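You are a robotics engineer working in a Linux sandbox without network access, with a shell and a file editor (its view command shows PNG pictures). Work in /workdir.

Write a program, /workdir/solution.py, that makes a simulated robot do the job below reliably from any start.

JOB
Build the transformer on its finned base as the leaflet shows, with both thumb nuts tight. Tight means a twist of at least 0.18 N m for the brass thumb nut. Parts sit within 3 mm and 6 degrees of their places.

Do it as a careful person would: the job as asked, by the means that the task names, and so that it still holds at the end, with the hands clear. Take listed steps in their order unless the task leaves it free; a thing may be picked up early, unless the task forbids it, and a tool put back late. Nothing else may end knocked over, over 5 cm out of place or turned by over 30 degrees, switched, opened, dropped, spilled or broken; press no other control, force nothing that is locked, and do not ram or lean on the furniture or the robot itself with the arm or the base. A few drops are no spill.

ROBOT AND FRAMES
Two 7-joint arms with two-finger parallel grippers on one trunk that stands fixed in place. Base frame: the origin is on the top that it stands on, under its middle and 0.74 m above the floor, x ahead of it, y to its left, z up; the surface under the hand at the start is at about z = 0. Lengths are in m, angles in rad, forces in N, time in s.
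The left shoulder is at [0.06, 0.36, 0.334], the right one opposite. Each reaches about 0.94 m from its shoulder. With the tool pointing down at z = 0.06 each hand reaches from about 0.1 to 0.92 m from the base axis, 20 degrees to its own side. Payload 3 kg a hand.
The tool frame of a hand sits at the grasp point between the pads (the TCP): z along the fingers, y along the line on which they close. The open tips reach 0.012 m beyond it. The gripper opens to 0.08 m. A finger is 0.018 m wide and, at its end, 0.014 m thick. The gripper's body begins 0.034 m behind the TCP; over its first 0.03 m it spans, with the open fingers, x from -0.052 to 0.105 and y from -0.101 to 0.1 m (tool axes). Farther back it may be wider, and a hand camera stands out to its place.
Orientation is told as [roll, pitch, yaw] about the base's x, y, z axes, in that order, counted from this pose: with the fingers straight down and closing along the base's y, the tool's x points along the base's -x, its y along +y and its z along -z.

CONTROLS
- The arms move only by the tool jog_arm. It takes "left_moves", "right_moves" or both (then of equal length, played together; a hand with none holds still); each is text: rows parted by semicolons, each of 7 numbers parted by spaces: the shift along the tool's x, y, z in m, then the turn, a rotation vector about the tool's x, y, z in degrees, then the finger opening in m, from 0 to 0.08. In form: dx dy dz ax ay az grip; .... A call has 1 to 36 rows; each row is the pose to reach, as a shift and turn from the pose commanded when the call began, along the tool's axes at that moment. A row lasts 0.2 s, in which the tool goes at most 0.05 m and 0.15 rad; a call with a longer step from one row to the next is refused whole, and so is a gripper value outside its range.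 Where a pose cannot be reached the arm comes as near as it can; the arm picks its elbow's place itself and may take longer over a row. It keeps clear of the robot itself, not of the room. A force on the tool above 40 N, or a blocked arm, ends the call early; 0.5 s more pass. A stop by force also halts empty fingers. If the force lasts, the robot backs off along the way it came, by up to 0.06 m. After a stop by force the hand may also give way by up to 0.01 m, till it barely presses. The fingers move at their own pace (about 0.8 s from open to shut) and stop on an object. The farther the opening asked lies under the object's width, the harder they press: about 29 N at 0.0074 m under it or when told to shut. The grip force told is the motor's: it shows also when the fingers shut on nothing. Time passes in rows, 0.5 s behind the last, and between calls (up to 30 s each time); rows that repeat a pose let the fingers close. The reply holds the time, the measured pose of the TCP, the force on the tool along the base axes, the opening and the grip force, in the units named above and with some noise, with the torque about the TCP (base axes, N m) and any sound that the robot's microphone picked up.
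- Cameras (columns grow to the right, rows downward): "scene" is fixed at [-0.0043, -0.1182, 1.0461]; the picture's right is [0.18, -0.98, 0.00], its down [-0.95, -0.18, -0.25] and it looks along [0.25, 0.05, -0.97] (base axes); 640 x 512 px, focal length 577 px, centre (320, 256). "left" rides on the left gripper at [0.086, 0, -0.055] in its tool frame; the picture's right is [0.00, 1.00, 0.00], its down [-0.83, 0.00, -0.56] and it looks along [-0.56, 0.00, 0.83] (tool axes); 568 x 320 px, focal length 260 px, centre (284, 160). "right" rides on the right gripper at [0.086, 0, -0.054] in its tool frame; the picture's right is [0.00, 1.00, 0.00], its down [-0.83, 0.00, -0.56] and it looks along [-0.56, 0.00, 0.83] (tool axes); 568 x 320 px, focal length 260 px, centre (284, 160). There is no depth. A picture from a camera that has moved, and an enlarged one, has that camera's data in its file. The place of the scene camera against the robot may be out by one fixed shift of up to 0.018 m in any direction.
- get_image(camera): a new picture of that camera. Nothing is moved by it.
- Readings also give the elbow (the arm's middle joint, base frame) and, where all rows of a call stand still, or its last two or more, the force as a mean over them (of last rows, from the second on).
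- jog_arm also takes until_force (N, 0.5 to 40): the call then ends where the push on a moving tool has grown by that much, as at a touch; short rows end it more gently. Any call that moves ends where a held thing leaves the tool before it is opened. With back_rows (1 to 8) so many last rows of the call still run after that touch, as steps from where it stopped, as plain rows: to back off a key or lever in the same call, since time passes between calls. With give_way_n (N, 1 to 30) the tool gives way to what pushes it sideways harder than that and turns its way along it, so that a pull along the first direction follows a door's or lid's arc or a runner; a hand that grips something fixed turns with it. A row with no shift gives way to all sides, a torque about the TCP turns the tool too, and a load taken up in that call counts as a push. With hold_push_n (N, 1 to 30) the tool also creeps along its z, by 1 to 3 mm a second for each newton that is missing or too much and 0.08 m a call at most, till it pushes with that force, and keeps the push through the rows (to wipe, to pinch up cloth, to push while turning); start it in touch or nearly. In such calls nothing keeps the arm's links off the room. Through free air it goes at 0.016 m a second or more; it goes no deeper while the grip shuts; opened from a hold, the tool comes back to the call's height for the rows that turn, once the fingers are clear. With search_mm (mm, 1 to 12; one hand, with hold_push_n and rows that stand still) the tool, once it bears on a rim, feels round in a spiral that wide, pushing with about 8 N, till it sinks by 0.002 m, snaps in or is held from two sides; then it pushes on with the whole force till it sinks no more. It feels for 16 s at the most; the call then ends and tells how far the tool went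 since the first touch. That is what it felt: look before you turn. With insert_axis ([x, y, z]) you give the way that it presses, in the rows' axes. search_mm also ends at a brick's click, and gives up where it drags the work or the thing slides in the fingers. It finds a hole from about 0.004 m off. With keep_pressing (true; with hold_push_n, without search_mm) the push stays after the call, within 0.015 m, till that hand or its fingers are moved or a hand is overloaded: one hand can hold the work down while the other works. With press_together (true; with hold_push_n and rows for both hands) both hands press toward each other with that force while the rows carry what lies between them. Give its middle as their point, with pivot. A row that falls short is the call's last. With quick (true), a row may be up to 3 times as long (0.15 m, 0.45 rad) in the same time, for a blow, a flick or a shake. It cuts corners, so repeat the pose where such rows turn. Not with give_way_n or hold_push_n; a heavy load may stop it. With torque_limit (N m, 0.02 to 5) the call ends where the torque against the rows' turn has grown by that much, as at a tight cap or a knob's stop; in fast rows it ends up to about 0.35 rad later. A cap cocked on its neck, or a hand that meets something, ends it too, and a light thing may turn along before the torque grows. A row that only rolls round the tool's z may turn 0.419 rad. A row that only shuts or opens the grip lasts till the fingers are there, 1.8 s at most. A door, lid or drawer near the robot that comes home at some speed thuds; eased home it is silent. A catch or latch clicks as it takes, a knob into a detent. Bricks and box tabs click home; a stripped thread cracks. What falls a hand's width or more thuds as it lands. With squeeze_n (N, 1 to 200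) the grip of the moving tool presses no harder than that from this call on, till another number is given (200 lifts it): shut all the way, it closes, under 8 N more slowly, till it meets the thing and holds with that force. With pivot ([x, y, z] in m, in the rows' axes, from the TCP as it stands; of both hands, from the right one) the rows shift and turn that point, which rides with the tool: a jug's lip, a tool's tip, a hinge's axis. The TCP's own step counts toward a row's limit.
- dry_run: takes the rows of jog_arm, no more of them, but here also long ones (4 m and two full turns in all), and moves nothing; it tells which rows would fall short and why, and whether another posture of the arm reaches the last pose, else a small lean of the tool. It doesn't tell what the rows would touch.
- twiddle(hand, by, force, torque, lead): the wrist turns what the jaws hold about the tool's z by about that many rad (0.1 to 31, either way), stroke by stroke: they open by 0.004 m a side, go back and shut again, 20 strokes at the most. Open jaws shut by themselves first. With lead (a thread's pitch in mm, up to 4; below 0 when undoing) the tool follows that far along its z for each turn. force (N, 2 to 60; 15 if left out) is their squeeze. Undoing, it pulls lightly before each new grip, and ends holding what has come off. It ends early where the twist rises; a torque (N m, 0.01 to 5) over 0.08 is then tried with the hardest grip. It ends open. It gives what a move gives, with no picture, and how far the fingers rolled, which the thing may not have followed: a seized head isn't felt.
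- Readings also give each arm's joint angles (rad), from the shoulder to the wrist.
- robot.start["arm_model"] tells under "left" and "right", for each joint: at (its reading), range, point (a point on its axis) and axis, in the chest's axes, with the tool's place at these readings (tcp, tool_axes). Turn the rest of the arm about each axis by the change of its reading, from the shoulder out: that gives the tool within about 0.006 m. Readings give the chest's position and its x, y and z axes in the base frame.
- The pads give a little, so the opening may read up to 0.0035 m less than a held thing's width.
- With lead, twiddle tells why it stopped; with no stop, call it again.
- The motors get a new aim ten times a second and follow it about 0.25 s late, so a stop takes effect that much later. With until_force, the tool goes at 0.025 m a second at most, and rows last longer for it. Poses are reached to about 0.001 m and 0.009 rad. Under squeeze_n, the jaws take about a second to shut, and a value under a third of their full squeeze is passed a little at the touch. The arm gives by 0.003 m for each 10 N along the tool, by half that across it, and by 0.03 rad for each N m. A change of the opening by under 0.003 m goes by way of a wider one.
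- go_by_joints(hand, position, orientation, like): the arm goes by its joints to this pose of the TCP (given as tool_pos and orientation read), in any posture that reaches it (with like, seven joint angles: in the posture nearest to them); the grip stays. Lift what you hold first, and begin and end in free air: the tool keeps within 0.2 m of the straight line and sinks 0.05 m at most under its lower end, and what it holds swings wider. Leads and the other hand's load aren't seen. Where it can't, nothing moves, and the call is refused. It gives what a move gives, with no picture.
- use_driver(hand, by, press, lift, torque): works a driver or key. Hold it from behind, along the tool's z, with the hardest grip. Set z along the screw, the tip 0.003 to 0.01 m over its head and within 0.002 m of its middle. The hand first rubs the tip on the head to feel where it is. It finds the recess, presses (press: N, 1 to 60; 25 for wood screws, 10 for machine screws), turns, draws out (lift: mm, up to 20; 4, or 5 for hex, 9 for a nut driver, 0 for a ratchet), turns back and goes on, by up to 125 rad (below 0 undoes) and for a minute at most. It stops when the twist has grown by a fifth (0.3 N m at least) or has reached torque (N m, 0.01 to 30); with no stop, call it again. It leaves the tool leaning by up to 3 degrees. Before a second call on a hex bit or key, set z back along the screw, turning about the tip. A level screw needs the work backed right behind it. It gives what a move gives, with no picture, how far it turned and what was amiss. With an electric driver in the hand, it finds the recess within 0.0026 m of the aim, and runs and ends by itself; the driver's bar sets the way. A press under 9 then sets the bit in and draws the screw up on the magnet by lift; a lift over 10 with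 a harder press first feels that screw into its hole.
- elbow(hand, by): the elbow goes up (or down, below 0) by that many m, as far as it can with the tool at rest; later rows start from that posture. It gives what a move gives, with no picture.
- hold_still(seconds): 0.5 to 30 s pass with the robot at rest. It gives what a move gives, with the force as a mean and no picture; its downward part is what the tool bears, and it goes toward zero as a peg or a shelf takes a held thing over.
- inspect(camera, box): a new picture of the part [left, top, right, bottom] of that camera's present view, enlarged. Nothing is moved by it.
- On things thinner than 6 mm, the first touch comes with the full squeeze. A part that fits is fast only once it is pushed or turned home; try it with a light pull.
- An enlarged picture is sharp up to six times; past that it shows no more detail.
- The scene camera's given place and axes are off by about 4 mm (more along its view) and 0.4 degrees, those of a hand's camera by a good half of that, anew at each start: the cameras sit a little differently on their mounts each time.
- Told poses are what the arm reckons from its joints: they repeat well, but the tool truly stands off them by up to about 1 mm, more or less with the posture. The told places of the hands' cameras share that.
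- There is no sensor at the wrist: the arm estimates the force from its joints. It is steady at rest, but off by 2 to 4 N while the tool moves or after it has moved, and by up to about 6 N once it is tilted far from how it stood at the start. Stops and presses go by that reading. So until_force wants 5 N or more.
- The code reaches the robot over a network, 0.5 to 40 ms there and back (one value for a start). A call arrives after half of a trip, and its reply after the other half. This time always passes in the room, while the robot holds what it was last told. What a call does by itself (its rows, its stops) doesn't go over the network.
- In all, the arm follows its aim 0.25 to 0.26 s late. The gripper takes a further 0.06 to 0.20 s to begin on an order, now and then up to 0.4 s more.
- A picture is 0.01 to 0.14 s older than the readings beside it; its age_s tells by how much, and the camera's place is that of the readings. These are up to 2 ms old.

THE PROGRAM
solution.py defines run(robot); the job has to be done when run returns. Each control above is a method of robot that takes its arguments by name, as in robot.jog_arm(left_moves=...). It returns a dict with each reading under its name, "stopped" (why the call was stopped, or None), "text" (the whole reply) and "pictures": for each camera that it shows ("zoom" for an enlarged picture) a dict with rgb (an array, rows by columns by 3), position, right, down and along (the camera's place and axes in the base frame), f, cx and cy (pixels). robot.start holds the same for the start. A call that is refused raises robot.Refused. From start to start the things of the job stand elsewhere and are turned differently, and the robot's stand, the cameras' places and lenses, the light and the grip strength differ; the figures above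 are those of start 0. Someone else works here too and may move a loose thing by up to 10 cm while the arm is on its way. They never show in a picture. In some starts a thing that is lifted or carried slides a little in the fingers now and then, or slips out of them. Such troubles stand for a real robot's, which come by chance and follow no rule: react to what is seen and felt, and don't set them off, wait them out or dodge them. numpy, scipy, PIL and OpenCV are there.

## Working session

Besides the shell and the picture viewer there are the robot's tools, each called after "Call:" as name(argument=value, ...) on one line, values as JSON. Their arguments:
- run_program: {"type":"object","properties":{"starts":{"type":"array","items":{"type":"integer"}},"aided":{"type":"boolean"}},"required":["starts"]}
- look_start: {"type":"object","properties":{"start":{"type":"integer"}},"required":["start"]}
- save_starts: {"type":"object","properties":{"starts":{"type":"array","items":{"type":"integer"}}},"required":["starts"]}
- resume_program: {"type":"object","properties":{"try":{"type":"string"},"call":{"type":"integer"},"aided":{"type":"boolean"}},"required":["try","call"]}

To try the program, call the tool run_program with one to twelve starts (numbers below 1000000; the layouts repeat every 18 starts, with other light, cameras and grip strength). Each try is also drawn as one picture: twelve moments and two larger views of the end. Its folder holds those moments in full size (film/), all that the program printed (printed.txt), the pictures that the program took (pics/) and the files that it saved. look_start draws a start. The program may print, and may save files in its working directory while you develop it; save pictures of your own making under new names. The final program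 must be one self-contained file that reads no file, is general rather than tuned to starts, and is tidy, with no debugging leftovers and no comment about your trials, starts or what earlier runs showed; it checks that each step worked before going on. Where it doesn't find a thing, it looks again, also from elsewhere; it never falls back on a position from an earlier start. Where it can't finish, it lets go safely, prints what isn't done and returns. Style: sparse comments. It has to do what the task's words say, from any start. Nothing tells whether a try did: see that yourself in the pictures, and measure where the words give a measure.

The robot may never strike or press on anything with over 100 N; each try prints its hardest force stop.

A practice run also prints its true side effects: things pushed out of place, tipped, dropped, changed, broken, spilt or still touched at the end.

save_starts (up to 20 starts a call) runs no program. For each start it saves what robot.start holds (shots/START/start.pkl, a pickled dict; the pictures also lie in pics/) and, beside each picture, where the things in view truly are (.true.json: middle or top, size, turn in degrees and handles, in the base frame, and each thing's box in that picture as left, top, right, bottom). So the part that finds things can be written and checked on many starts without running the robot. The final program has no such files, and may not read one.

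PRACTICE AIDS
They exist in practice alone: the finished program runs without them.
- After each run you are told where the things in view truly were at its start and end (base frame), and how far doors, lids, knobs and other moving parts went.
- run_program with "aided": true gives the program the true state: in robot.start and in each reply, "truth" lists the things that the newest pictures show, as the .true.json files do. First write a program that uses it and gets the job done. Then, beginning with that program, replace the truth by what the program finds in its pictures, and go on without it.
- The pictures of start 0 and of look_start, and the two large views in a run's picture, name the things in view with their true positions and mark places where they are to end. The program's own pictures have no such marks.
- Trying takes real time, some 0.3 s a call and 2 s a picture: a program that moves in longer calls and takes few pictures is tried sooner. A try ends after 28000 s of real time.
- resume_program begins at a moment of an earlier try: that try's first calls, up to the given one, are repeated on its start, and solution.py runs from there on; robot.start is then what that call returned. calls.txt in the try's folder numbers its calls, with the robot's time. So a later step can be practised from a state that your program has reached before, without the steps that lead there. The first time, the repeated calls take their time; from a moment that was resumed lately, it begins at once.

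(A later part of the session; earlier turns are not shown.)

Call:
run_program(starts=[21,28,43,41,48,51,52,53])

```text
start 21: the program ran to its end; ended at 602 s after 209 calls; force stops 4, the hardest at 52 N; side effects: none; picture: runs/038_start21/film.png
truly, at the start (base frame, m): transformer base middle [0.205, 0.1, 0.055], turned 104.0 degrees; ferrite core middle [0.2, 0.409, 0.016], turned -96.0 degrees; wound coil middle [0.131, 0.256, 0.009], turned 167.0 degrees; wound coil middle [0.278, 0.235, 0.014], turned 46.0 degrees; ferrite core middle [0.215, -0.165, 0.016], turned -88.0 degrees; clamp bar middle [0.336, 0.015, 0.005], turned -86.0 degrees; brass thumb nut middle [0.338, -0.203, 0.008], turned -174.0 degrees; brass thumb nut middle [0.003, -0.167, 0.008], turned 66.0 degrees; leaflet middle [0.487, 0.021, 0.133], turned -84.0 degrees
truly, at the end (base frame, m): transformer base middle [0.205, 0.1, 0.055], turned 104.0 degrees; ferrite core middle [0.205, 0.101, 0.042], turned -76.0 degrees; wound coil middle [0.136, 0.258, 0.009], turned 167.0 degrees; wound coil middle [0.278, 0.235, 0.014], turned 46.0 degrees; ferrite core middle [0.215, -0.165, 0.016], turned -88.0 degrees; clamp bar middle [0.336, 0.015, 0.005], turned -86.0 degrees; brass thumb nut middle [0.003, -0.167, 0.008], turned 66.0 degrees
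yellow coil: the yellow coil is not where it was
yellow coil: the right arm was stopped: stopped (right hand): the force on the tool passed its limit at 40 N (the readings are from after the stop); the commanded pose is now the measured one
yellow coil: the right arm fell short
yellow coil: the right arm fell short
yellow coil: the right arm was stopped: stopped (right hand): the force on the tool passed its limit at 52 N (the readings are from after the stop); the commanded pose is now the measured one
yellow coil: the right arm was stopped: stopped (right hand): the force on the tool passed its limit at 40 N (the readings are from after the stop); the commanded pose is now the measured one
yellow coil: no way to take hold of it
yellow coil: the right hand did not get there
yellow coil: the yellow coil is not where it was
Stopped because it took too many tries. Not done: seat the yellow coil, seat the blue coil, seat the upper core, seat the clamp bar, put on the first nut, tighten the second nut, tighten the first nut.

start 28: the program ran to its end; ended at 723 s after 408 calls; force stops 0; side effects: none; picture: runs/038_start28/film.png
truly, at the start (base frame, m): transformer base middle [0.27, -0.027, 0.055], turned -43.0 degrees; ferrite core middle [0.081, 0.011, 0.016], turned -78.0 degrees; wound coil middle [0.315, 0.108, 0.009], turned 67.0 degrees; wound coil middle [0.24, 0.322, 0.014], turned -81.0 degrees; ferrite core middle [0.215, -0.171, 0.016], turned -84.0 degrees; clamp bar middle [0.328, -0.4, 0.005], turned 3.0 degrees; brass thumb nut middle [0.427, -0.38, 0.008], turned 173.0 degrees; brass thumb nut middle [0.174, -0.276, 0.008], turned 10.0 degrees; leaflet middle [0.512, 0.077, 0.133], turned -98.0 degrees
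truly, at the end (base frame, m): transformer base middle [0.27, -0.027, 0.055], turned -43.0 degrees; ferrite core middle [0.082, 0.013, 0.016], turned -78.0 degrees; wound coil middle [0.27, -0.027, 0.045], turned -43.0 degrees; wound coil middle [0.27, -0.026, 0.067], turned -43.0 degrees; ferrite core middle [0.27, -0.027, 0.042], turned 137.0 degrees; clamp bar middle [0.328, -0.4, 0.005], turned 3.0 degrees; brass thumb nut middle [0.427, -0.38, 0.008], turned 173.0 degrees; brass thumb nut middle [0.174, -0.276, 0.008], turned 10.0 degrees
upper core: the core is not where it was
upper core: the core is not where it was
upper core: the core is not where it was
upper core: the core is not where it was
upper core: the core is not where it was
upper core: the core is not where it was
upper core: the core is not where it was
upper core: the core is not where it was
upper core: the core is not where it was
Stopped because it took too many tries. Not done: seat the upper core, seat the clamp bar, put on the first nut, tighten the second nut, tighten the first nut.

start 43: the program ran to its end; ended at 449 s after 331 calls; force stops 4, the hardest at 40 N; side effects: tx core b is still touched; picture: runs/038_start43/film.png
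truly, at the start (base frame, m): transformer base middle [0.192, 0.068, 0.055], turned -160.0 degrees; ferrite core middle [0.227, -0.058, 0.016], turned 4.0 degrees; wound coil middle [0.223, 0.236, 0.009], turned 144.0 degrees; wound coil middle [0.006, 0.099, 0.014], turned -123.0 degrees; ferrite core middle [0.141, -0.087, 0.016], turned -106.0 degrees; clamp bar middle [0.051, -0.164, 0.005], turned 103.0 degrees; brass thumb nut middle [0.425, -0.212, 0.008], turned -67.0 degrees; brass thumb nut middle [0.296, -0.455, 0.008], turned -110.0 degrees; leaflet middle [0.46, 0.042, 0.133], turned -97.0 degrees
truly, at the end (base frame, m): transformer base middle [0.192, 0.068, 0.055], turned -160.0 degrees; ferrite core middle [0.192, 0.068, 0.042], turned 20.0 degrees; wound coil middle [0.192, 0.069, 0.045], turned -160.0 degrees; wound coil middle [0.192, 0.068, 0.067], turned 20.0 degrees; ferrite core middle [0.23, 0.248, 0.325], turned -153.0 degrees; clamp bar middle [0.051, -0.164, 0.005], turned 103.0 degrees; brass thumb nut middle [0.425, -0.212, 0.008], turned -67.0 degrees; brass thumb nut middle [0.296, -0.455, 0.008], turned -110.0 degrees; leaflet middle [0.46, 0.042, 0.133], turned -97.0 degrees
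upper core: the left arm was stopped: stopped (left hand): the force on the tool passed its limit at 40 N (the readings are from after the stop); the commanded pose is now the measured one
upper core: the left arm was stopped: stopped (left hand): the force on the tool passed its limit at 40 N (the readings are from after the stop); the commanded pose is now the measured one
upper core: the right arm was stopped: stopped (right hand): the force on the tool passed its limit at 40 N (the readings are from after the stop); the commanded pose is now the measured one
upper core: the right arm was stopped: stopped (right hand): the force on the tool passed its limit at 40 N (the readings are from after the stop); the commanded pose is now the measured one
upper core: the right arm fell short
upper core: the right arm fell short
upper core: a pose is beyond the right arm
upper core: the right arm fell short
upper core: the right arm fell short
upper core: a pose is beyond the right arm
Stopped because it took too many tries. Not done: seat the upper core, seat the clamp bar, put on the first nut, tighten the second nut, tighten the first nut.
while standing clear: a pose is beyond the right arm

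start 41: the program ran to its end; ended at 652 s after 531 calls; force stops 0; side effects: none; picture: runs/038_start41/film.png
truly, at the start (base frame, m): 
truly, at the end (base frame, m): transformer base middle [0.251, 0.243, 0.055], turned -120.0 degrees; ferrite core middle [0.251, 0.243, 0.042], turned -120.0 degrees; wound coil middle [0.251, 0.244, 0.044], turned -119.0 degrees; wound coil middle [0.251, 0.243, 0.066], turned 61.0 degrees; ferrite core middle [0.251, 0.244, 0.075], turned -119.0 degrees; clamp bar middle [0.251, 0.244, 0.096], turned 60.0 degrees; brass thumb nut middle [0.227, 0.202, 0.109], turned -124.0 degrees; brass thumb nut middle [0.274, 0.284, 0.109], turned -22.0 degrees
second nut: the right arm fell short
second nut: the right arm fell short
The transformer is built and both nuts are tight.

start 48: the program ran to its end; ended at 618 s after 469 calls; force stops 0; side effects: none; picture: runs/038_start48/film.png
truly, at the start (base frame, m): transformer base middle [0.358, 0.023, 0.055], turned 97.0 degrees; ferrite core middle [0.252, -0.048, 0.016], turned -97.0 degrees; wound coil middle [0.299, 0.179, 0.009], turned -58.0 degrees; ferrite core middle [0.316, -0.182, 0.016], turned -116.0 degrees; clamp bar middle [0.303, -0.262, 0.005], turned -3.0 degrees; brass thumb nut middle [0.509, -0.195, 0.008], turned -13.0 degrees; brass thumb nut middle [0.356, -0.105, 0.008], turned -29.0 degrees; leaflet middle [0.568, 0.071, 0.133], turned -87.0 degrees
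truly, at the end (base frame, m): transformer base middle [0.356, 0.024, 0.055], turned 89.0 degrees; ferrite core middle [0.356, 0.024, 0.042], turned 89.0 degrees; wound coil middle [0.357, 0.024, 0.044], turned 89.0 degrees; wound coil middle [0.356, 0.024, 0.066], turned 89.0 degrees; ferrite core middle [0.356, 0.025, 0.075], turned 89.0 degrees; clamp bar middle [0.356, 0.023, 0.096], turned -91.0 degrees; brass thumb nut middle [0.357, 0.071, 0.109], turned -170.0 degrees; brass thumb nut middle [0.355, -0.023, 0.109], turned -140.0 degrees
The transformer is built and both nuts are tight.

start 51: the program ran to its end; ended at 668 s after 513 calls; force stops 0; side effects: none; picture: runs/038_start51/film.png
truly, at the start (base frame, m): transformer base middle [0.24, -0.013, 0.055], turned -91.0 degrees; ferrite core middle [0.116, 0.129, 0.016], turned -100.0 degrees; wound coil middle [0.22, 0.263, 0.009], turned 139.0 degrees; wound coil middle [0.511, 0.241, 0.014], turned 30.0 degrees; ferrite core middle [0.393, -0.208, 0.016], turned -108.0 degrees; clamp bar middle [0.292, -0.177, 0.005], turned 119.0 degrees; brass thumb nut middle [0.415, -0.049, 0.008], turned 51.0 degrees; brass thumb nut middle [0.181, -0.249, 0.008], turned -90.0 degrees; leaflet middle [0.59, -0.04, 0.133], turned -85.0 degrees
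truly, at the end (base frame, m): transformer base middle [0.234, -0.007, 0.055], turned -107.0 degrees; ferrite core middle [0.234, -0.007, 0.042], turned -107.0 degrees; wound coil middle [0.234, -0.007, 0.044], turned 74.0 degrees; wound coil middle [0.234, -0.007, 0.066], turned 74.0 degrees; ferrite core middle [0.234, -0.007, 0.075], turned -107.0 degrees; clamp bar middle [0.234, -0.007, 0.096], turned 73.0 degrees; brass thumb nut middle [0.247, 0.038, 0.109], turned -147.0 degrees; brass thumb nut middle [0.22, -0.052, 0.109], turned -1.0 degrees
The transformer is built and both nuts are tight.

start 52: the program ran to its end; ended at 741 s after 614 calls; force stops 0; side effects: none; picture: runs/038_start52/film.png
truly, at the start (base frame, m): transformer base middle [0.283, 0.102, 0.055], turned -123.0 degrees; ferrite core middle [0.342, 0.244, 0.016], turned -111.0 degrees; wound coil middle [0.153, 0.148, 0.009], turned -56.0 degrees; wound coil middle [0.348, 0.382, 0.014], turned 44.0 degrees; ferrite core middle [0.332, -0.138, 0.016], turned -68.0 degrees; clamp bar middle [0.206, -0.216, 0.005], turned 115.0 degrees; brass thumb nut middle [0.473, -0.197, 0.008], turned -16.0 degrees; brass thumb nut middle [0.218, -0.078, 0.008], turned -49.0 degrees; leaflet middle [0.595, 0.08, 0.133], turned -95.0 degrees
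truly, at the end (base frame, m): transformer base middle [0.28, 0.108, 0.055], turned -129.0 degrees; ferrite core middle [0.28, 0.108, 0.042], turned -129.0 degrees; wound coil middle [0.281, 0.108, 0.044], turned -129.0 degrees; wound coil middle [0.28, 0.108, 0.066], turned 50.0 degrees; ferrite core middle [0.281, 0.108, 0.075], turned -130.0 degrees; clamp bar middle [0.28, 0.107, 0.096], turned -129.0 degrees; brass thumb nut middle [0.31, 0.144, 0.109], turned 92.0 degrees; brass thumb nut middle [0.25, 0.071, 0.109], turned 158.0 degrees
yellow coil: the yellow coil is not where it was
The transformer is built and both nuts are tight.

start 53: the program ran to its end; ended at 651 s after 287 calls; force stops 0; side effects: none; picture: runs/038_start53/film.png
truly, at the start (base frame, m): 
truly, at the end (base frame, m): transformer base middle [0.263, 0.057, 0.055], turned 14.0 degrees; ferrite core middle [0.264, 0.057, 0.042], turned -166.0 degrees; wound coil middle [0.263, 0.058, 0.045], turned 14.0 degrees; wound coil middle [0.263, 0.058, 0.067], turned 14.0 degrees; ferrite core middle [0.263, 0.058, 0.075], turned -165.0 degrees; clamp bar middle [0.114, -0.25, 0.005], turned -9.0 degrees; brass thumb nut middle [0.21, -0.111, 0.008], turned 25.0 degrees; brass thumb nut middle [0.315, -0.225, 0.008], turned 12.0 degrees
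yellow coil: the yellow coil is not where it was
yellow coil: the left arm was stopped: stopped (left hand): the held thing left the tool; the commanded pose is now the measured one
yellow coil: the left arm was stopped: stopped in row 8 (left hand): the held thing left the tool; the commanded pose is now the measured one
yellow coil: a pose is beyond the left arm
clamp bar: no way to take hold of it
clamp bar: no way to take hold of it
clamp bar: no way to take hold of it
clamp bar: no way to take hold of it
clamp bar: no way to take hold of it
clamp bar: no way to take hold of it
clamp bar: no way to take hold of it
clamp bar: no way to take hold of it
clamp bar: no way to take hold of it
Stopped because it took too many tries. Not done: seat the clamp bar, put on the first nut, tighten the second nut, tighten the first nut.
```

```bash
cd /workdir && grep -n "plan\|drag\|TEXT\|!!\|REFUSED" runs/038_start21/dev.txt | cut -c1-330 | sed -n 1,70p
```

```text
16:[22 14s] >> plan lower core
17:[22 14s] << plan ('left', '[199.9 409.6 0.0|0.0 -0.0 84.2]', 'tool', '[204.9 409.1 22.5|0.0 51.6 -5.8]', 0.14, 1.39, 'least', 0.4, None, ('[360.0 400.0 0.0|0.0 -0.0 174.2]', 'tool', '[360.5 405.0 22.5|0.0 51.6 84.2]')) cpu 5.1
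24:[34 37s] >> plan lower core
25:[34 37s] << plan ('left', '[199.9 409.6 0.0|0.0 -0.0 84.2]', 'tool', '[204.9 409.1 22.5|0.0 51.6 -5.8]', 0.14, 1.39, 'least', 0.4, None, ('[360.0 400.0 0.0|0.0 -0.0 174.2]', 'tool', '[360.5 405.0 22.5|0.0 51.6 84.2]')) cpu 5.5
45:[52 70s] >> plan lower core
46:[52 70s] << plan ('left', '[360.9 399.4 0.0|-0.0 0.0 174.3]', 'tool', '[362.9 399.2 32.0|-0.0 -12.0 174.3]', 0.14, 3.34, 'least', 0.4, None, None) cpu 0.1
80:[80 107s] >> plan yellow coil
81:[80 107s] << plan ('right', '[131.0 256.8 0.0|-0.0 0.0 167.1]', 'tool', '[142.0 239.8 33.9|0.0 -14.3 90.0]', 0.14, 1.36, 'least', 0.15, array([-0.07, -0.07,  0.  ]), None) cpu 32.2
84:[86 150s] TEXT time: 149.6 | the right wrist leant on something, up to 52 N | hardest press of base, trunk or arm so far: 47 N | stops so far: 1, the hardest at 40 N | stopped (right hand): the force on the tool passed its limit at 40 N (the readings are from after the stop); the commanded pose is now the measured one
86:[87 152s] TEXT time: 152.1 | the right wrist leant on something, up to 36 N | hardest press of base, trunk or arm so far: 47 N | stops so far: 2, the hardest at 40 N | stopped (right hand): the arm was blocked (hand on something outside); the commanded pose is now the measured one
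88:[88 154s] TEXT time: 153.9 | the right wrist leant on something, up to 43 N | hardest press of base, trunk or arm so far: 47 N | stops so far: 3, the hardest at 40 N | stopped (right hand): the arm was blocked; the commanded pose is now the measured one
94:[103 177s] >> plan yellow coil
95:[103 177s] << plan ('right', '[131.0 256.8 0.0|-0.0 0.0 167.1]', 'tool', '[142.0 239.8 33.9|0.0 -14.3 90.0]', 0.14, 1.36, 'least', 0.15, array([-0.07, -0.07,  0.  ]), None) cpu 31.0
103:[111 216s] >> drag 
104:[112 218s] right jog_arm drag<g {'until_force': 5} p [142.3 239.1  31.4] err [0.0 0.0 6.6|0.0 0.0 0.0] w 0.0 ff 16.2 F [0.  0.3 0.7] q [ 0.76  0.79  0.59  2.04 -1.08  0.35  0.6 ] stopped in row 5 (right hand): the force on the tool changed by as much as was asked; the commanded pose now l 
105:[113 222s] right jog_arm drag<g {'until_force': 15} p [ 71.3 169.   30.6] err [-0.3 0.6 0.2|0.1 0.0 0.0] w 0.0 ff 15.5 F [ 1.  -0.5  1.3] q [ 0.89  0.63  0.5   2.26 -1.27  0.23  0.94]  
106:[114 224s] right jog_arm drag<g  p [ 71.2 168.4  42.6] err [-0.1 -0.6 0.0|-0.1 -0.0 0.0] w 0.0 ff 16.0 F [ 0.4 -1.6  0.3] q [ 0.86  0.6   0.53  2.29 -1.23  0.24  0.9 ]  
107:[115 225s] right jog_arm drag<g  p [ 71.2 156.3  91.1] err [0.1 -0.1 -0.0|0.3 0.0 0.0] w 60.0 ff 0.2 F [-1.8 -2.4 -2.1] q [ 0.73  0.46  0.68  2.4  -1.04  0.26  0.75]  
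111:[118 225s] !! drag the yellow coil is not where it was
116:[122 229s] >> plan yellow coil
117:[122 229s] << plan ('right', '[131.3 256.1 0.0|-0.0 0.0 167.1]', 'tool', '[137.0 235.9 33.9|0.0 -14.3 150.0]', 0.14, 1.46, 'least', 0.15, array([0.1, 0.1, 0. ]), None) cpu 32.9
125:[131 271s] >> drag 
126:[132 273s] right jog_arm drag<g {'until_force': 5} p [138.3 235.5  30.7] err [0.2 -0.2 5.2|0.1 0.1 0.0] w 0.0 ff 16.3 F [-1.1 -0.6  4.1] q [ 0.16  1.72  1.39  1.94 -1.65  1.24 -0.52] stopped in row 7 (right hand): the force on the tool changed by as much as was asked; the commanded pose now l 
127:[133 274s] right jog_arm drag<g {'until_force': 15} p [142.9 238.6  31. ] err [-94.4 -95.9 1.3|-0.1 -0.1 0.0] w 0.0 ff 16.9 F [-1.4 -4.6  5.9] q [ 0.17  1.69  1.38  1.92 -1.62  1.22 -0.53]  SHORT
128:[134 275s] right jog_arm drag<g  p [142.7 238.8  36.9] err [-0.2 0.2 -6.1|0.0 0.0 0.0] w 0.0 ff 16.0 F [-0.7 -1.2  0.4] q [ 0.17  1.65  1.37  1.93 -1.59  1.19 -0.53]  SHORT
129:[135 276s] right jog_arm drag<g  p [153.4 232.3  85.6] err [-0.0 -0.3 0.3|0.1 -0.1 -0.0] w 60.2 ff 0.0 F [-1.4 -0.9 -0.1] q [ 0.16  1.42  1.35  1.98 -1.38  1.09 -0.55]  
132:[136 276s] >> plan yellow coil
133:[136 276s] << plan ('left', '[134.8 258.7 0.0|-0.0 0.0 167.7]', 'tool', '[141.0 238.9 33.9|0.0 -14.3 150.0]', 0.06, 1.13, 'least', 0.15, array([0.06, 0.03, 0.  ]), None) cpu 43.2
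136:[140 313s] TEXT time: 313.4 | the right wrist leant on something, up to 47 N | hardest press of base, trunk or arm so far: 47 N | stops so far: 4, the hardest at 40 N | stopped (right hand): the force on the tool passed its limit at 40 N (the readings are from after the stop); the commanded pose is now the measured one
137:[140 313s] !! reach_for the right arm was stopped: stopped (right hand): the force on the tool passed its limit at 40 N (the readings are from after the stop); the commanded pose is now the measured one
140:[142 314s] >> plan yellow coil
141:[142 314s] << plan ('right', '[134.8 258.7 0.0|-0.0 0.0 167.7]', 'tool', '[144.0 250.9 33.9|0.0 -14.3 150.0]', 0.14, 1.1, 'least', 0.0, array([0.1, 0.1, 0. ]), None) cpu 61.8
147:[149 352s] !! reach_for the right arm fell short
151:[152 355s] >> plan yellow coil
152:[152 355s] << plan ('right', '[135.4 259.2 0.0|-0.0 0.0 167.7]', 'tool', '[146.0 236.0 32.0|0.0 0.0 90.0]', 0.06, 0.78, 'least', 0.0, array([-0.05, -0.05,  0.  ]), None) cpu 60.4
154:[154 388s] right go_by_joints REFUSED it found no way there; nothing moved q [ 0.43  0.6   0.95  2.05 -0.38  0.68 -1.05] like [ 0.84  0.62  0.6   1.99 -0.54  0.69  0.21] from [171.1 236.7 167.0|-179.8 14.3 -30.1] to [146. 236.  92.] [ 0.  0. 90.]
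162:[161 394s] !! reach_for the right arm fell short
166:[164 397s] >> plan yellow coil
167:[164 397s] << plan ('left', '[135.3 259.2 0.0|-0.0 -0.0 167.8]', 'tool', '[146.0 241.8 33.9|-0.0 -14.3 90.0]', 0.06, 0.88, 'least', 0.0, array([-0.  , -0.04,  0.  ]), None) cpu 62.8
170:[166 430s] TEXT time: 429.8 | hardest press of base, trunk or arm so far: 47 N | stops so far: 5, the hardest at 52 N | stopped (right hand): the force on the tool passed its limit at 52 N (the readings are from after the stop); the commanded pose is now the measured one
171:[166 430s] !! reach_for the right arm was stopped: stopped (right hand): the force on the tool passed its limit at 52 N (the readings are from after the stop); the commanded pose is now the measured one
174:[168 431s] >> plan yellow coil
175:[168 431s] << plan ('right', '[135.3 259.2 0.0|-0.0 -0.0 167.8]', 'tool', '[146.0 236.0 32.0|0.0 0.0 150.0]', 0.06, 0.78, 'least', 0.0, array([ 0.02, -0.04,  0.  ]), None) cpu 58.4
178:[170 463s] TEXT time: 463.3 | hardest press of base, trunk or arm so far: 47 N | stops so far: 6, the hardest at 52 N | stopped (right hand): the force on the tool passed its limit at 40 N (the readings are from after the stop); the commanded pose is now the measured one
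179:[170 463s] !! reach_for the right arm was stopped: stopped (right hand): the force on the tool passed its limit at 40 N (the readings are from after the stop); the commanded pose is now the measured one
182:[172 464s] >> plan yellow coil
183:[172 464s] !! plan no way to take hold of it
186:[174 496s] >> plan yellow coil
187:[174 496s] << plan ('right', '[135.3 259.2 0.0|-0.0 -0.0 167.8]', 'tool', '[141.0 238.9 33.9|0.0 -14.3 150.0]', 0.14, 1.44, 'least', 0.15, array([0.1, 0.1, 0. ]), None) cpu 34.9
195:[183 536s] !! reach_for the right hand did not get there
199:[186 540s] >> plan yellow coil
200:[186 540s] << plan ('right', '[135.6 259.1 0.0|0.0 -0.0 167.7]', 'tool', '[147.0 241.8 33.9|-0.0 -14.3 90.0]', 0.14, 1.37, 'least', 0.15, array([-0.  , -0.04,  0.  ]), None) cpu 39.3
208:[194 580s] >> drag 
209:[195 582s] right jog_arm drag<g {'until_force': 5} p [146.4 242.3  31.9] err [-0.4 0.1 6.5|0.0 0.0 0.0] w 0.0 ff 16.4 F [-0.9 -2.2  0.6] q [ 1.    0.7   0.34  2.08 -0.72  0.21  0.37] stopped in row 6 (right hand): the force on the tool changed by as much as was asked; the commanded pose now l 
210:[196 584s] right jog_arm drag<g {'until_force': 15} p [146.5 201.8  30.5] err [0.1 -0.5 -0.4|0.0 0.0 0.0] w 0.0 ff 16.7 F [-2.4  0.8  0. ] q [ 1.01  0.63  0.29  2.21 -0.76  0.13  0.41]  
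211:[197 586s] right jog_arm drag<g  p [147.  202.1  42.5] err [0.5 0.3 0.0|0.0 0.0 0.0] w 0.0 ff 16.4 F [-2.3 -1.4 -1.2] q [ 0.98  0.6   0.33  2.22 -0.74  0.15  0.39]  
212:[198 588s] right jog_arm drag<g  p [147.2 190.3  90.5] err [0.1 0.5 -0.5|0.2 -0.1 -0.0] w 59.8 ff 0.1 F [-1.7 -1.9  0.5] q [ 0.85  0.46  0.47  2.31 -0.65  0.21  0.31]  
216:[201 588s] !! drag the yellow coil is not where it was
```

```bash
cd /workdir && grep -n -A7 ">> drag" runs/038_start28/dev.txt | cut -c1-300 | sed -n 1,36p
```

```text
202:[216 341s] >> drag 
203-[217 342s] right jog_arm drag<g {'until_force': 5} p [89.6 17.9 47.5] err [0.1 -0.1 5.8|0.0 0.0 0.0] w 0.0 ff 26.3 F [-0.7 -0.1  1.9] q [0.48 0.6  0.74 2.38 0.14 0.94 0.62] stopped in row 5 (right hand): the force on the tool changed by as much as was asked; the commanded pose now l 
204-[218 347s] right jog_arm drag<g {'until_force': 15} p [128.  110.6  47.1] err [0.1 0.3 0.6|0.0 0.0 0.0] w 0.0 ff 26.4 F [ 0.7 -1.4  1.8] q [0.61 0.77 0.66 2.02 0.07 1.12 0.69]  
205-[219 349s] right jog_arm drag<g  p [128.  110.2  58.7] err [0.0 -0.4 -0.4|0.0 0.0 0.0] w 0.0 ff 26.1 F [ 0.  -0.6  1.3] q [0.6  0.74 0.67 2.02 0.08 1.13 0.69]  
206-[220 350s] right jog_arm drag<g  p [159.8 128.3  93.6] err [0.7 0.0 0.2|0.1 -0.1 -0.1] w 59.5 ff 0.1 F [-0.6 -0.7  1.5] q [0.58 0.72 0.67 1.93 0.09 1.26 0.69]  
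207-[221 350s]   recognise#84 core [120. 104.  16.] None
208-[221 350s]   fit#85 refit core share 0.04 n 202 d [-0.1 1.4 -0.0|-0.0 0.0 -0.4] 
209-[223 350s]   recognise#86 core [87. 18. 30.] [81.5 11.2 -0.2|0.1 0.1 102.2]
--
223:[233 380s] >> drag 
224-[234 381s] right jog_arm drag<g {'until_force': 5} p [85.5 42.1 47.4] err [0.6 0.4 5.2|0.0 0.0 0.0] w 0.0 ff 30.0 F [0.8 0.3 2.8] q [0.59 0.61 0.68 2.31 0.18 0.96 0.62] stopped in row 5 (right hand): the force on the tool changed by as much as was asked; the commanded pose now l 
225-[235 386s] right jog_arm drag<g {'until_force': 15} p [123.4 133.9  46.3] err [-0.4 -0.6 -0.1|0.0 0.0 0.0] w 0.0 ff 29.7 F [ 0.4 -2.   0.7] q [0.7  0.79 0.6  1.94 0.11 1.14 0.69]  
226-[236 388s] right jog_arm drag<g  p [124.  133.8  58.3] err [0.6 -0.1 -0.0|0.0 0.0 0.0] w 0.0 ff 29.5 F [ 0.7 -0.5  0.2] q [0.69 0.76 0.61 1.94 0.12 1.16 0.69]  
227-[237 389s] right jog_arm drag<g  p [154.8 151.7  93.5] err [-0.1 -0.1 0.3|0.0 -0.1 -0.1] w 60.3 ff 0.1 F [ 0.2 -0.4  1.2] q [0.67 0.74 0.61 1.84 0.12 1.28 0.69]  
228-[238 389s]   recognise#90 core [119. 103.  16.] None
229-[238 389s]   fit#91 refit core share 0.04 n 228 d [1.3 2.5 0.0|-0.0 -0.0 1.6] 
230-[240 389s]   recognise#92 core [86. 20. 30.] [81.2 11.1 -0.3|0.1 0.2 102.2]
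--
244:[256 432s] >> drag 
245-[257 434s] left jog_arm drag<g {'until_force': 5} p [86.6 40.  47.8] err [0.5 -0.2 6.4|0.0 0.0 0.0] w 0.0 ff 29.5 F [-1.9 -2.  -0.1] q [0.56 0.34 0.6  2.69 0.87 0.73 0.35] stopped in row 5 (left hand): the force on the tool changed by as much as was asked; the commanded pose now li 
246-[258 439s] left jog_arm drag<g {'until_force': 15} p [124.2 132.5  46.4] err [-0.7 0.1 -0.4|0.0 0.0 0.0] w 0.0 ff 28.9 F [-0.5 -2.1 -0.2] q [0.43 0.22 0.49 2.85 0.77 0.78 0.19]  
247-[259 441s] left jog_arm drag<g  p [124.4 132.4  58.6] err [0.2 -0.1 0.2|0.0 -0.1 0.0] w 0.0 ff 29.3 F [-1.6 -2.4 -1.1] q [0.43 0.16 0.5  2.87 0.78 0.82 0.21]  
248-[260 442s] left jog_arm drag<g  p [160.3 133.   93.9] err [0.2 0.6 0.3|-0.2 0.1 0.1] w 60.1 ff 0.0 F [-1.2 -0.8 -0.6] q [0.38 0.04 0.45 2.83 0.66 0.99 0.25]  
249-[261 442s]   recognise#96 core [120. 105.  16.] None
250-[261 442s]   fit#97 refit core share 0.01 n 217 d [0.0 1.7 -0.0|-0.0 0.0 -1.5] 
251-[263 442s]   recognise#98 core [87. 18. 30.] [82.1 11.2 0.0|0.1 0.2 102.3]
--
265:[279 483s] >> drag 
266-[280 485s] right jog_arm drag<g {'until_force': 5} p [70.8 39.9 47.3] err [0.3 0.1 5.7|0.0 0.0 0.0] w 0.0 ff 23.5 F [0.4 0.  2.2] q [0.61 0.6  0.68 2.33 0.22 0.94 0.61] stopped in row 6 (right hand): the force on the tool changed by as much as was asked; the commanded pose now l 
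267-[281 490s] right jog_arm drag<g {'until_force': 15} p [108.8 132.6  47.1] err [-0.3 0.3 0.8|-0.1 -0.0 0.1] w 0.0 ff 23.7 F [-1.1 -0.1  0.6] q [0.71 0.77 0.6  1.96 0.14 1.12 0.68]  
268-[282 491s] right jog_arm drag<g  p [108.5 132.2  58.3] err [-0.3 -0.4 -0.8|0.1 0.0 -0.1] w 0.0 ff 24.1 F [-0.5 -0.5  1. ] q [0.7  0.75 0.61 1.97 0.15 1.13 0.69]  
269-[283 492s] right jog_arm drag<g  p [140.  150.   93.1] err [0.3 0.0 0.0|0.1 -0.1 0.1] w 60.1 ff 0.1 F [ 0.1 -0.4  0.6] q [0.69 0.72 0.61 1.88 0.14 1.25 0.69]  
270-[284 492s]   recognise#102 core [120. 105.  16.] None
271-[284 492s]   fit#103 refit core share 0.03 n 156 d [-0.4 0.4 -0.0|-0.0 0.0 -3.9] 
272-[286 492s]   recognise#104 core [85. 20. 30.] [81.5 11.6 -0.0|0.1 0.2 101.8]
--
```

```bash
cd /workdir && sed -n '82,93p;134,139p;168,180p' runs/038_start21/dev.txt | cut -c1-330; grep -n "" runs/038_start21/calls.txt | sed -n '80,90p' | cut -c1-260; grep -n "" runs/038_start21/go.txt | sed -n '28,60p'
```

```text
[80 107s] >> calibrate right
[86 150s] right go_by_joints go<gets_to  p [ 448.8 -504.7  367.8]  w 79.9 ff 0.0 F [ 0.2 -3.4  2.7] q [-0.73 -0.17  0.56  2.15 -0.38  1.62 -0.83] stopped (right hand): the force on the tool passed its limit at 40 N (the readings are from after the stop); t 
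[86 150s] TEXT time: 149.6 | the right wrist leant on something, up to 52 N | hardest press of base, trunk or arm so far: 47 N | stops so far: 1, the hardest at 40 N | stopped (right hand): the force on the tool passed its limit at 40 N (the readings are from after the stop); the commanded pose is now the measured one
[87 152s] right go_by_joints go<gets_to  p [ 449.6 -503.9  368.5]  w 79.9 ff 0.0 F [ 0.3 -2.3  2.4] q [-0.73 -0.17  0.56  2.15 -0.38  1.62 -0.84] stopped (right hand): the arm was blocked (hand on something outside); the commanded pose is now the measured  
[87 152s] TEXT time: 152.1 | the right wrist leant on something, up to 36 N | hardest press of base, trunk or arm so far: 47 N | stops so far: 2, the hardest at 40 N | stopped (right hand): the arm was blocked (hand on something outside); the commanded pose is now the measured one
[88 154s] right go_by_joints go<gets_to  p [ 440.3 -501.   361.1]  w 79.9 ff 0.0 F [ 1.3 -2.3  1.5] q [-0.72 -0.2   0.56  2.2  -0.36  1.59 -0.83] stopped (right hand): the arm was blocked; the commanded pose is now the measured one 
[88 154s] TEXT time: 153.9 | the right wrist leant on something, up to 43 N | hardest press of base, trunk or arm so far: 47 N | stops so far: 3, the hardest at 40 N | stopped (right hand): the arm was blocked; the commanded pose is now the measured one
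[103 177s]   recognise#39 base [204. 101.  25.] [205.3 97.0 2.5|0.1 -0.1 103.7]
[103 177s]   fit#40 calibrate base share 0.90 n 588 d [3.8 -0.1 -2.7|0.0 0.0 0.1] mount [-1.8 1.8 3.9|0.1 0.0 -0.0]
[103 177s]   fit#41 calibrate base share 0.90 n 588 d [0.0 0.0 -0.1|0.0 0.0 0.0] mount [-0.0 -0.0 0.1|0.0 0.0 -0.0]
[103 177s]   fit#42 calibrate base share 0.90 n 588 d [0.0 0.0 -0.0|0.0 -0.0 0.0] mount [-0.0 0.0 0.0|0.0 0.0 -0.0]
[103 177s] << calibrate [-1.8 1.8 4.0|0.1 0.0 -0.0] base [204.5 100.7 -0.3|-0.0 0.0 -76.1] cpu 8.7
[136 276s] >> reach_for 
[140 313s] right go_by_joints park<go  p [ 503.3 -303.7  271. ]  w 60.2 ff 0.1 F [ 1.1 -2.   1.9] q [-0.32  0.1   0.65  2.13 -0.48  1.51 -0.07] stopped (right hand): the force on the tool passed its limit at 40 N (the readings are from after the stop); t 
[140 313s] TEXT time: 313.4 | the right wrist leant on something, up to 47 N | hardest press of base, trunk or arm so far: 47 N | stops so far: 4, the hardest at 40 N | stopped (right hand): the force on the tool passed its limit at 40 N (the readings are from after the stop); the commanded pose is now the measured one
[140 313s] !! reach_for the right arm was stopped: stopped (right hand): the force on the tool passed its limit at 40 N (the readings are from after the stop); the commanded pose is now the measured one
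[140 313s] >> recover yellow coil 
[141 314s] right jog_arm set_grip<recover  p [ 503.1 -303.8  271.1] err [-0.2 -0.1 0.1|-0.0 0.1 -0.1] w 72.2 ff 0.0 F [ 1.4 -2.2  2. ] q [-0.32  0.1   0.65  2.13 -0.48  1.51 -0.07]  
[164 397s] >> reach_for 
[166 430s] right go_by_joints park<go  p [ 550.8 -123.2  332.6]  w 40.1 ff 0.0 F [-0.7 -2.2  3.1] q [ 0.17  0.01  0.33  2.06 -0.19  1.11 -0.1 ] stopped (right hand): the force on the tool passed its limit at 52 N (the readings are from after the stop); t 
[166 430s] TEXT time: 429.8 | hardest press of base, trunk or arm so far: 47 N | stops so far: 5, the hardest at 52 N | stopped (right hand): the force on the tool passed its limit at 52 N (the readings are from after the stop); the commanded pose is now the measured one
[166 430s] !! reach_for the right arm was stopped: stopped (right hand): the force on the tool passed its limit at 52 N (the readings are from after the stop); the commanded pose is now the measured one
[166 430s] >> recover yellow coil 
[167 431s] right jog_arm set_grip<recover  p [ 550.5 -121.6  332.5] err [-0.3 1.6 -0.1|0.1 0.1 0.1] w 52.1 ff 0.1 F [-0.1 -2.3  2.4] q [ 0.17  0.01  0.33  2.05 -0.18  1.11 -0.1 ]  
[168 431s] >> plan yellow coil
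[168 431s] << plan ('right', '[135.3 259.2 0.0|-0.0 -0.0 167.8]', 'tool', '[146.0 236.0 32.0|0.0 0.0 150.0]', 0.06, 0.78, 'least', 0.0, array([ 0.02, -0.04,  0.  ]), None) cpu 58.4
[168 431s] >> reach_for 
[170 463s] right go_by_joints go<reach_for  p [ 550.  -118.   331.6]  w 52.1 ff 0.0 F [ 0.2 -1.   1.7] q [ 0.18  0.01  0.33  2.06 -0.19  1.1  -0.1 ] stopped (right hand): the force on the tool passed its limit at 40 N (the readings are from after the stop); t 
[170 463s] TEXT time: 463.3 | hardest press of base, trunk or arm so far: 47 N | stops so far: 6, the hardest at 52 N | stopped (right hand): the force on the tool passed its limit at 40 N (the readings are from after the stop); the commanded pose is now the measured one
[170 463s] !! reach_for the right arm was stopped: stopped (right hand): the force on the tool passed its limit at 40 N (the readings are from after the stop); the commanded pose is now the measured one
[170 463s] >> recover yellow coil 
80:80 107.2 s jog_arm
81:81 140.1 s go_by_joints
82:82 142.1 s go_by_joints
83:83 144.0 s go_by_joints
84:84 145.7 s go_by_joints
85:85 148.5 s go_by_joints
86:86 149.6 s go_by_joints
87:87 152.1 s go_by_joints
88:88 153.9 s go_by_joints
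89:89 156.3 s go_by_joints
90:90 159.9 s go_by_joints
28:GO right -0.33 -0.17 0.9 2.15 -0.61 1.27 -2.02 | -0.4 0.0 -0.33 -0.0 0.23 0.35 1.18
29:GO right -0.13 -0.06 0.33 2.17 -0.25 1.38 -0.16 | -0.6 -0.14 0.22 0.03 -0.11 0.2 -0.67
30:GO right -0.3 -0.03 0.99 2.19 -0.43 1.25 -1.41 | 0.1 0.0 -0.1 0.0 0.0 0.0 0.0
31:GO right 0.03 0.63 1.22 2.18 -0.79 0.89 -2.98 | -0.01 0.01 0.01 0.0 -0.01 0.0 0.0
32:GO right -0.26 0.27 1.4 2.35 -0.05 0.93 -1.14 | 0.01 -0.01 -0.01 -0.0 0.01 0.0 -0.01
33:GO right -0.54 -0.09 1.57 2.51 0.69 0.97 0.69 | 0.02 0.02 -0.02 0.0 -0.02 -0.01 0.02
34:GO left -1.92 -0.3 0.0 2.05 0.0 1.6 0.0 | 0.06 -0.0 -0.05 0.0 -0.01 -0.01 0.01
35:GO right -0.41 0.17 1.56 2.53 0.01 0.83 0.94 | 0.01 -0.01 -0.01 -0.0 0.02 0.0 -0.02
36:GO right -0.3 0.41 1.57 2.54 -0.66 0.71 1.17 | -0.0 -0.02 0.0 0.0 0.03 -0.01 -0.02
37:GO right 0.15 0.48 1.21 2.22 -0.44 1.03 0.8 | 0.0 0.0 -0.0 -0.0 -0.0 0.0 0.0
38:GO right 0.61 0.57 0.84 1.89 -0.26 1.36 0.45 | 0.02 -0.01 -0.02 -0.0 0.01 0.0 -0.01
39:GO right 0.44 0.16 0.68 2.39 -0.17 0.64 -0.98 | -0.04 0.0 0.04 0.0 -0.01 -0.0 0.01
40:GO left -1.63 -0.3 0.0 2.05 0.0 1.6 0.0 | -0.06 -0.0 0.06 0.0 0.01 -0.01 -0.02
41:GO right 0.37 0.47 1.01 2.27 -0.76 0.47 0.37 | 0.02 -0.02 -0.02 0.0 0.03 -0.01 -0.02
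42:GO left -2.2 -0.3 0.03 2.05 0.01 1.6 -0.01 | 0.07 0.0 -0.06 -0.0 -0.01 0.0 0.01
43:GO left -2.7 -0.3 0.0 2.05 0.0 1.6 0.0 | 0.09 0.0 -0.08 -0.0 -0.02 0.0 0.02
44:GO right 0.37 0.56 0.99 2.12 -0.36 0.66 -1.06 | 0.0 -0.0 0.0 0.0 0.0 -0.0 0.0
45:GO right 0.17 0.92 1.23 1.92 -1.15 1.23 -0.29 | 0.02 -0.04 -0.04 0.01 0.04 -0.04 -0.01
46:GO right 0.18 0.42 1.11 1.85 -0.93 1.37 -0.03 | 0.01 -0.0 -0.01 -0.0 0.0 0.0 -0.01
47:GO right -0.27 0.15 0.78 2.05 -0.54 1.5 -0.07 | 0.03 -0.0 -0.03 0.0 0.01 -0.0 -0.0
48:GO right -0.78 -0.08 0.39 2.43 -0.27 1.55 -0.03 | 0.46 0.17 0.26 -0.3 -0.21 -0.05 -0.04
49:GO right -0.09 0.06 0.64 2.12 -0.48 1.23 -0.23 | -0.11 0.01 0.11 0.0 -0.01 0.0 -0.0
50:GO right 0.15 0.09 0.79 2.1 -0.43 0.95 -0.65 | -0.01 0.0 0.02 -0.0 -0.0 0.01 0.0
51:GO right 0.42 0.59 0.96 2.06 -0.37 0.69 -1.06 | -0.01 0.0 0.01 0.0 -0.01 0.01 0.01
52:GO left -2.19 -0.3 -0.04 2.05 -0.01 1.6 0.01 | 0.06 0.0 -0.05 0.0 -0.01 0.0 0.02
53:GO left -1.78 -0.3 0.0 2.05 0.0 1.6 0.0 | 0.05 -0.0 -0.04 0.0 -0.01 -0.0 0.01
54:GO right 0.36 0.2 0.52 2.03 -0.25 0.97 -0.13 | 0.01 -0.01 -0.01 0.0 0.01 -0.0 -0.01
55:GO right -0.06 -0.06 0.38 2.04 -0.17 1.18 -0.09 | 0.24 0.06 -0.05 0.02 -0.02 -0.07 -0.01
56:GO left -2.13 -0.3 0.0 2.05 0.0 1.6 0.0 | 0.06 0.0 -0.06 -0.0 -0.01 0.0 0.01
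57:GO right 0.5 0.32 0.53 1.87 -0.37 0.91 -0.46 | -0.32 -0.31 -0.2 0.18 0.19 0.2 0.36
58:GO left -2.7 -0.3 0.0 2.05 0.0 1.6 0.0 | 0.09 0.0 -0.07 -0.0 -0.02 0.0 0.02
59:GO right 0.35 0.21 0.57 1.99 -0.18 0.87 -0.64 | 0.01 -0.0 -0.02 0.0 0.0 -0.0 -0.0
60:GO right 0.56 0.46 0.79 2.12 -0.13 0.64 -1.22 | -0.01 0.0 0.01 0.0 -0.01 -0.0 0.01
```

```bash
cd /workdir && awk '/>> plan upper core/{f=1} f' runs/038_start43/dev.txt | grep -v "fit#\|recognise#" | cut -c1-300 | sed -n 1,60p
```

```text
[150 200s] >> plan upper core
[150 200s] << plan ('left', '[142.0 -84.7 32.5|180.0 -0.0 74.3]', 'tool', '[142.0 -84.7 22.5|-0.0 0.0 164.3]', 0.14, 1.9, 'least', 0.4, None, ('[200.0 -100.0 32.5|180.0 -0.0 119.3]', 'tool', '[200.0 -100.0 22.5|-0.0 0.0 -150.7]')) cpu 1.6
[150 200s] >> calibrate left
[164 233s] left go_by_joints REFUSED it found no way there; nothing moved q [-0.44 -0.87  1.26  2.76  0.96  1.53 -0.07] like [-0.18 -0.95  1.45  2.65  1.15  1.09  1.41] from [223.1 136.4 175.4|-180.0 -28.5 176.0] to [210.     0.42 169.53] [ 0.   0.  58.9]
[165 235s] left jog_arm move<hop  p [229.1  93.4 169.4] err [-0.2 -0.9 -0.1|0.2 0.2 -0.3] w 80.0 ff 0.1 F [0.3 0.5 1.7] q [-0.4  -1.02  1.36  2.71  1.09  1.49  0.37]  
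[166 236s] left jog_arm move<hop  p [225.6  48.6 168.6] err [0.2 0.6 0.8|-0.2 -0.2 -0.1] w 80.0 ff 0.0 F [0.2 0.2 0.8] q [-0.31 -1.16  1.41  2.67  1.22  1.43  0.84]  
[167 238s] left jog_arm move<hop  p [210.5  -0.3 169. ] err [0.5 -0.7 -0.5|0.2 0.0 0.4] w 80.0 ff 0.1 F [1.5 1.8 0.4] q [-0.18 -0.95  1.45  2.65  1.15  1.09  1.42]  
[168 238s] << calibrate [-2.3 -1.4 -1.1|0.1 0.1 -0.1] base [192.5 68.6 0.2|-0.0 0.0 20.2] cpu 8.5
[168 238s] >> plan upper core
[168 238s] << plan ('left', '[142.0 -84.7 32.5|180.0 -0.0 74.3]', 'tool', '[142.0 -84.7 22.5|-0.0 0.0 164.3]', 0.14, 2.05, 'least', 0.4, None, ('[200.0 -100.0 32.5|180.0 -0.0 119.3]', 'tool', '[200.0 -100.0 22.5|-0.0 0.0 -150.7]')) cpu 1.4
[168 238s] >> reach_for 
[174 252s] left jog_arm move<reach_for  p [141.1 -85.7  57.7] err [0.4 0.8 0.2|0.1 -0.0 0.1] w 80.0 ff 0.1 F [ 1.7 -0.2  1.8] q [ 0.39  0.53  0.86  2.46 -0.94  0.5  -1.36]  
[176 253s] left jog_arm move<reach_for  p [140.1 -86.   40.3] err [-0.3 0.3 -0.2|0.1 -0.0 0.2] w 80.0 ff 0.2 F [1.2 0.3 1.1] q [ 0.45  0.57  0.79  2.44 -1.    0.48 -1.31]  
[177 255s] left jog_arm feel_to<reach_for {'until_force': 8} p [140.1 -86.8  22.6] err [-0.3 -0.5 0.1|-0.1 0.2 -0.1] w 80.0 ff 0.0 F [ 0.7 -0.8  1.2] q [ 0.49  0.62  0.73  2.42 -1.06  0.46 -1.27]  
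[177 255s] >> pick 
[178 256s] left jog_arm set_grip<grab {'squeeze_n': 200} p [140.1 -86.7  22.6] err [0.0 0.1 0.0|0.0 0.0 0.0] w 65.0 ff 22.7 F [ 1.2 -0.9  1.1] q [ 0.49  0.62  0.73  2.42 -1.06  0.46 -1.27]  
[179 259s] left jog_arm pick<g  p [140.7 -86.  162.4] err [0.2 0.4 -0.2|0.0 0.0 0.0] w 65.0 ff 22.6 F [ 1.8 -0.9 -2.1] q [-0.13  0.32  1.47  2.53 -0.54  0.65 -1.64]  
[180 259s] >> lay_down 
[184 263s] left jog_arm move<lay_down  p [ 200.6 -100.5   34. ] err [0.4 -0.5 -0.4|0.0 0.0 0.1] w 65.0 ff 23.4 F [2.8 0.1 0. ] q [ 0.48  0.58  0.66  2.37 -0.84  0.42 -0.78]  
[185 265s] left jog_arm lay_down<g {'until_force': 6} p [ 200.2 -100.2   22.8] err [-0.4 0.3 2.4|-0.0 0.0 0.1] w 65.0 ff 22.8 F [ 1.9 -0.7 -0.8] q [ 0.51  0.61  0.62  2.36 -0.87  0.41 -0.75] stopped in row 8 (left hand): the force on the tool changed by as much as was asked; the commanded pose now l
[186 266s] left jog_arm set_grip<let_go  p [ 200.1 -100.2   23. ] err [-0.1 0.0 0.2|-0.0 -0.1 0.0] w 79.0 ff 0.0 F [ 1.8 -0.4  0.9] q [ 0.51  0.61  0.62  2.36 -0.87  0.41 -0.75]  
[187 268s] left jog_arm lay_down<g  p [203.9 -97.8 172.9] err [0.1 -0.2 -0.0|-0.0 0.0 -0.1] w 79.0 ff 0.1 F [ 1.1 -0.3  0.5] q [-0.02  0.2   1.26  2.46 -0.28  0.63 -1.17]  
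[188 268s] >> plan upper core
[188 268s] << plan ('right', '[199.8 -100.4 32.5|180.0 0.0 119.6]', 'tool', '[199.8 -100.4 34.0|0.0 -0.0 -60.4]', 0.06, 2.51, 'least', 0.4, None, None) cpu 0.1
[188 268s] >> reach_for 
[190 274s] left go_by_joints park<go  p [547.8 160.7 416.4]  w 79.0 ff 0.1 F [-2.5  1.1  0.2] q [-0.41 -0.34  0.83  2.19 -0.2   0.95 -0.8 ] stopped (left hand): the force on the tool passed its limit at 40 N (the readings are from after the stop); th 
[190 274s] TEXT time: 274.0 | stops so far: 1, the hardest at 40 N | stopped (left hand): the force on the tool passed its limit at 40 N (the readings are from after the stop); the commanded pose is now the measured one
[190 274s] !! reach_for the left arm was stopped: stopped (left hand): the force on the tool passed its limit at 40 N (the readings are from after the stop); the commanded pose is now the measured one
[190 274s] >> recover upper core 
[191 275s] left jog_arm set_grip<recover  p [547.5 159.4 415.8] err [-0.3 -1.3 -0.6|-0.0 0.1 -0.0] w 79.0 ff 0.1 F [ 1.  -0.2  0.2] q [-0.41 -0.34  0.83  2.19 -0.2   0.95 -0.8 ]  
[192 275s] >> plan upper core
[192 275s] << plan ('right', '[199.8 -100.4 32.5|180.0 0.0 119.6]', 'tool', '[199.8 -100.4 34.0|-0.0 0.0 119.6]', 0.06, 2.5, 'least', 0.4, None, None) cpu 0.1
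[192 275s] >> reach_for 
[193 276s] left go_by_joints park<go  p [547.5 161.9 415.8]  w 79.0 ff 0.1 F [ 0.7 -0.2  0.3] q [-0.41 -0.34  0.83  2.2  -0.2   0.95 -0.8 ] stopped (left hand): the force on the tool passed its limit at 40 N (the readings are from after the stop); th 
[193 276s] TEXT time: 275.9 | stops so far: 2, the hardest at 40 N | stopped (left hand): the force on the tool passed its limit at 40 N (the readings are from after the stop); the commanded pose is now the measured one
[193 276s] !! reach_for the left arm was stopped: stopped (left hand): the force on the tool passed its limit at 40 N (the readings are from after the stop); the commanded pose is now the measured one
[193 276s] >> recover upper core 
[194 277s] left jog_arm set_grip<recover  p [547.4 162.  415.9] err [-0.1 0.1 0.1|-0.0 0.1 -0.1] w 79.0 ff 0.0 F [-0.4 -0.3  0.6] q [-0.41 -0.34  0.83  2.2  -0.2   0.95 -0.8 ]  
[195 277s] >> plan upper core
[195 277s] << plan ('left', '[199.8 -100.4 32.5|180.0 0.0 119.6]', 'tool', '[199.8 -100.4 22.5|0.0 0.0 -60.4]', 0.14, 2.14, 'least', 0.4, None, ('[200.0 -100.0 32.5|180.0 0.0 164.6]', 'tool', '[200.0 -100.0 22.5|0.0 0.0 -15.4]')) cpu 1.0
[195 277s] >> reach_for 
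[199 282s] left jog_arm move<reach_for  p [ 200.  -100.7   57.4] err [0.5 -0.4 -0.1|-0.2 0.1 0.4] w 50.9 ff 0.0 F [1.6 0.2 0. ] q [ 0.59  0.46  0.59  2.41 -0.64  0.41  0.68]  
[201 284s] left jog_arm move<reach_for  p [ 199.2 -100.6   41. ] err [-0.2 -0.2 0.5|0.1 -0.2 -0.1] w 50.9 ff 0.0 F [ 1.1 -0.9  1.4] q [ 0.64  0.5   0.54  2.39 -0.69  0.4   0.72]  
[202 285s] left jog_arm feel_to<reach_for {'until_force': 8} p [ 199.5 -100.7   22.1] err [0.1 -0.3 -0.4|0.0 0.3 -0.1] w 50.9 ff 0.1 F [0.6 0.  1.8] q [ 0.67  0.55  0.49  2.37 -0.73  0.37  0.74]  
[202 285s] >> pick 
[203 287s] left jog_arm set_grip<grab {'squeeze_n': 200} p [ 199.5 -100.5   22. ] err [0.0 0.2 -0.1|0.0 0.0 0.0] w 26.9 ff 22.5 F [1.5 0.6 1.2] q [ 0.67  0.55  0.49  2.37 -0.73  0.37  0.74]  
[204 289s] left jog_arm pick<g  p [199.8 -99.9 162.4] err [-0.4 0.7 0.4|0.0 0.0 0.0] w 26.9 ff 23.0 F [ 1.  -1.6 -2.9] q [ 0.35  0.14  0.91  2.46 -0.19  0.61  0.36]  
[205 289s] >> lay_down 
[208 292s] left jog_arm move<lay_down  p [ 200.3 -100.2   34.8] err [0.6 -0.3 0.4|0.0 -0.1 0.5] w 26.9 ff 22.3 F [ 1.2  0.4 -1.1] q [ 0.69  0.5   0.48  2.39 -0.62  0.37  1.46]  
[209 295s] left jog_arm lay_down<g {'until_force': 6} p [ 199.9 -100.1   22.4] err [-0.4 0.1 2.0|0.0 0.0 0.0] w 26.9 ff 22.9 F [ 0.8  0.1 -1.5] q [ 0.72  0.53  0.45  2.38 -0.65  0.35  1.48] stopped in row 9 (left hand): the force on the tool changed by as much as was asked; the commanded pose now li
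[210 296s] left jog_arm set_grip<let_go  p [ 199.9 -100.1   22.4] err [0.0 0.0 0.0|0.0 0.0 0.0] w 41.0 ff 0.0 F [ 0.6 -0.1  0.6] q [ 0.72  0.53  0.45  2.38 -0.65  0.34  1.48]  
[211 298s] left jog_arm lay_down<g  p [201.8 -99.8 171.9] err [-0.2 0.1 -0.5|0.0 0.0 0.0] w 41.0 ff 0.1 F [ 0.6 -0.5 -1.1] q [ 0.43  0.1   0.83  2.45 -0.1   0.62  1.08]  
[212 298s] >> plan upper core
[212 298s] << plan ('right', '[200.2 -100.2 32.5|180.0 0.0 165.2]', 'tool', '[200.2 -100.2 34.0|0.0 -0.0 -14.8]', 0.06, 2.5, 'least', 0.4, None, None) cpu 0.1
[212 298s] >> reach_for 
[219 317s] right go_by_joints go<reach_for  p [ 600.2 -492.2  536.6]  w 59.8 ff 0.1 F [-3.1  0.3 -0.2] q [-0.65 -0.41  0.48  2.28  1.7   0.13 -1.28] stopped (right hand): the force on the tool passed its limit at 40 N (the readings are from after the stop); t 
[219 317s] TEXT time: 317.0 | stops so far: 3, the hardest at 40 N | stopped (right hand): the force on the tool passed its limit at 40 N (the readings are from after the stop); the commanded pose is now the measured one
[219 317s] !! reach_for the right arm was stopped: stopped (right hand): the force on the tool passed its limit at 40 N (the readings are from after the stop); the commanded pose is now the measured one
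[219 317s] >> recover upper core 
[220 318s] right jog_arm set_grip<recover  p [ 599.1 -496.9  535.3] err [-1.1 -4.7 -1.3|-0.3 0.3 -0.4] w 70.7 ff 0.1 F [-8.  -4.8 -2.9] q [-0.65 -0.41  0.48  2.28  1.69  0.13 -1.27]  
```

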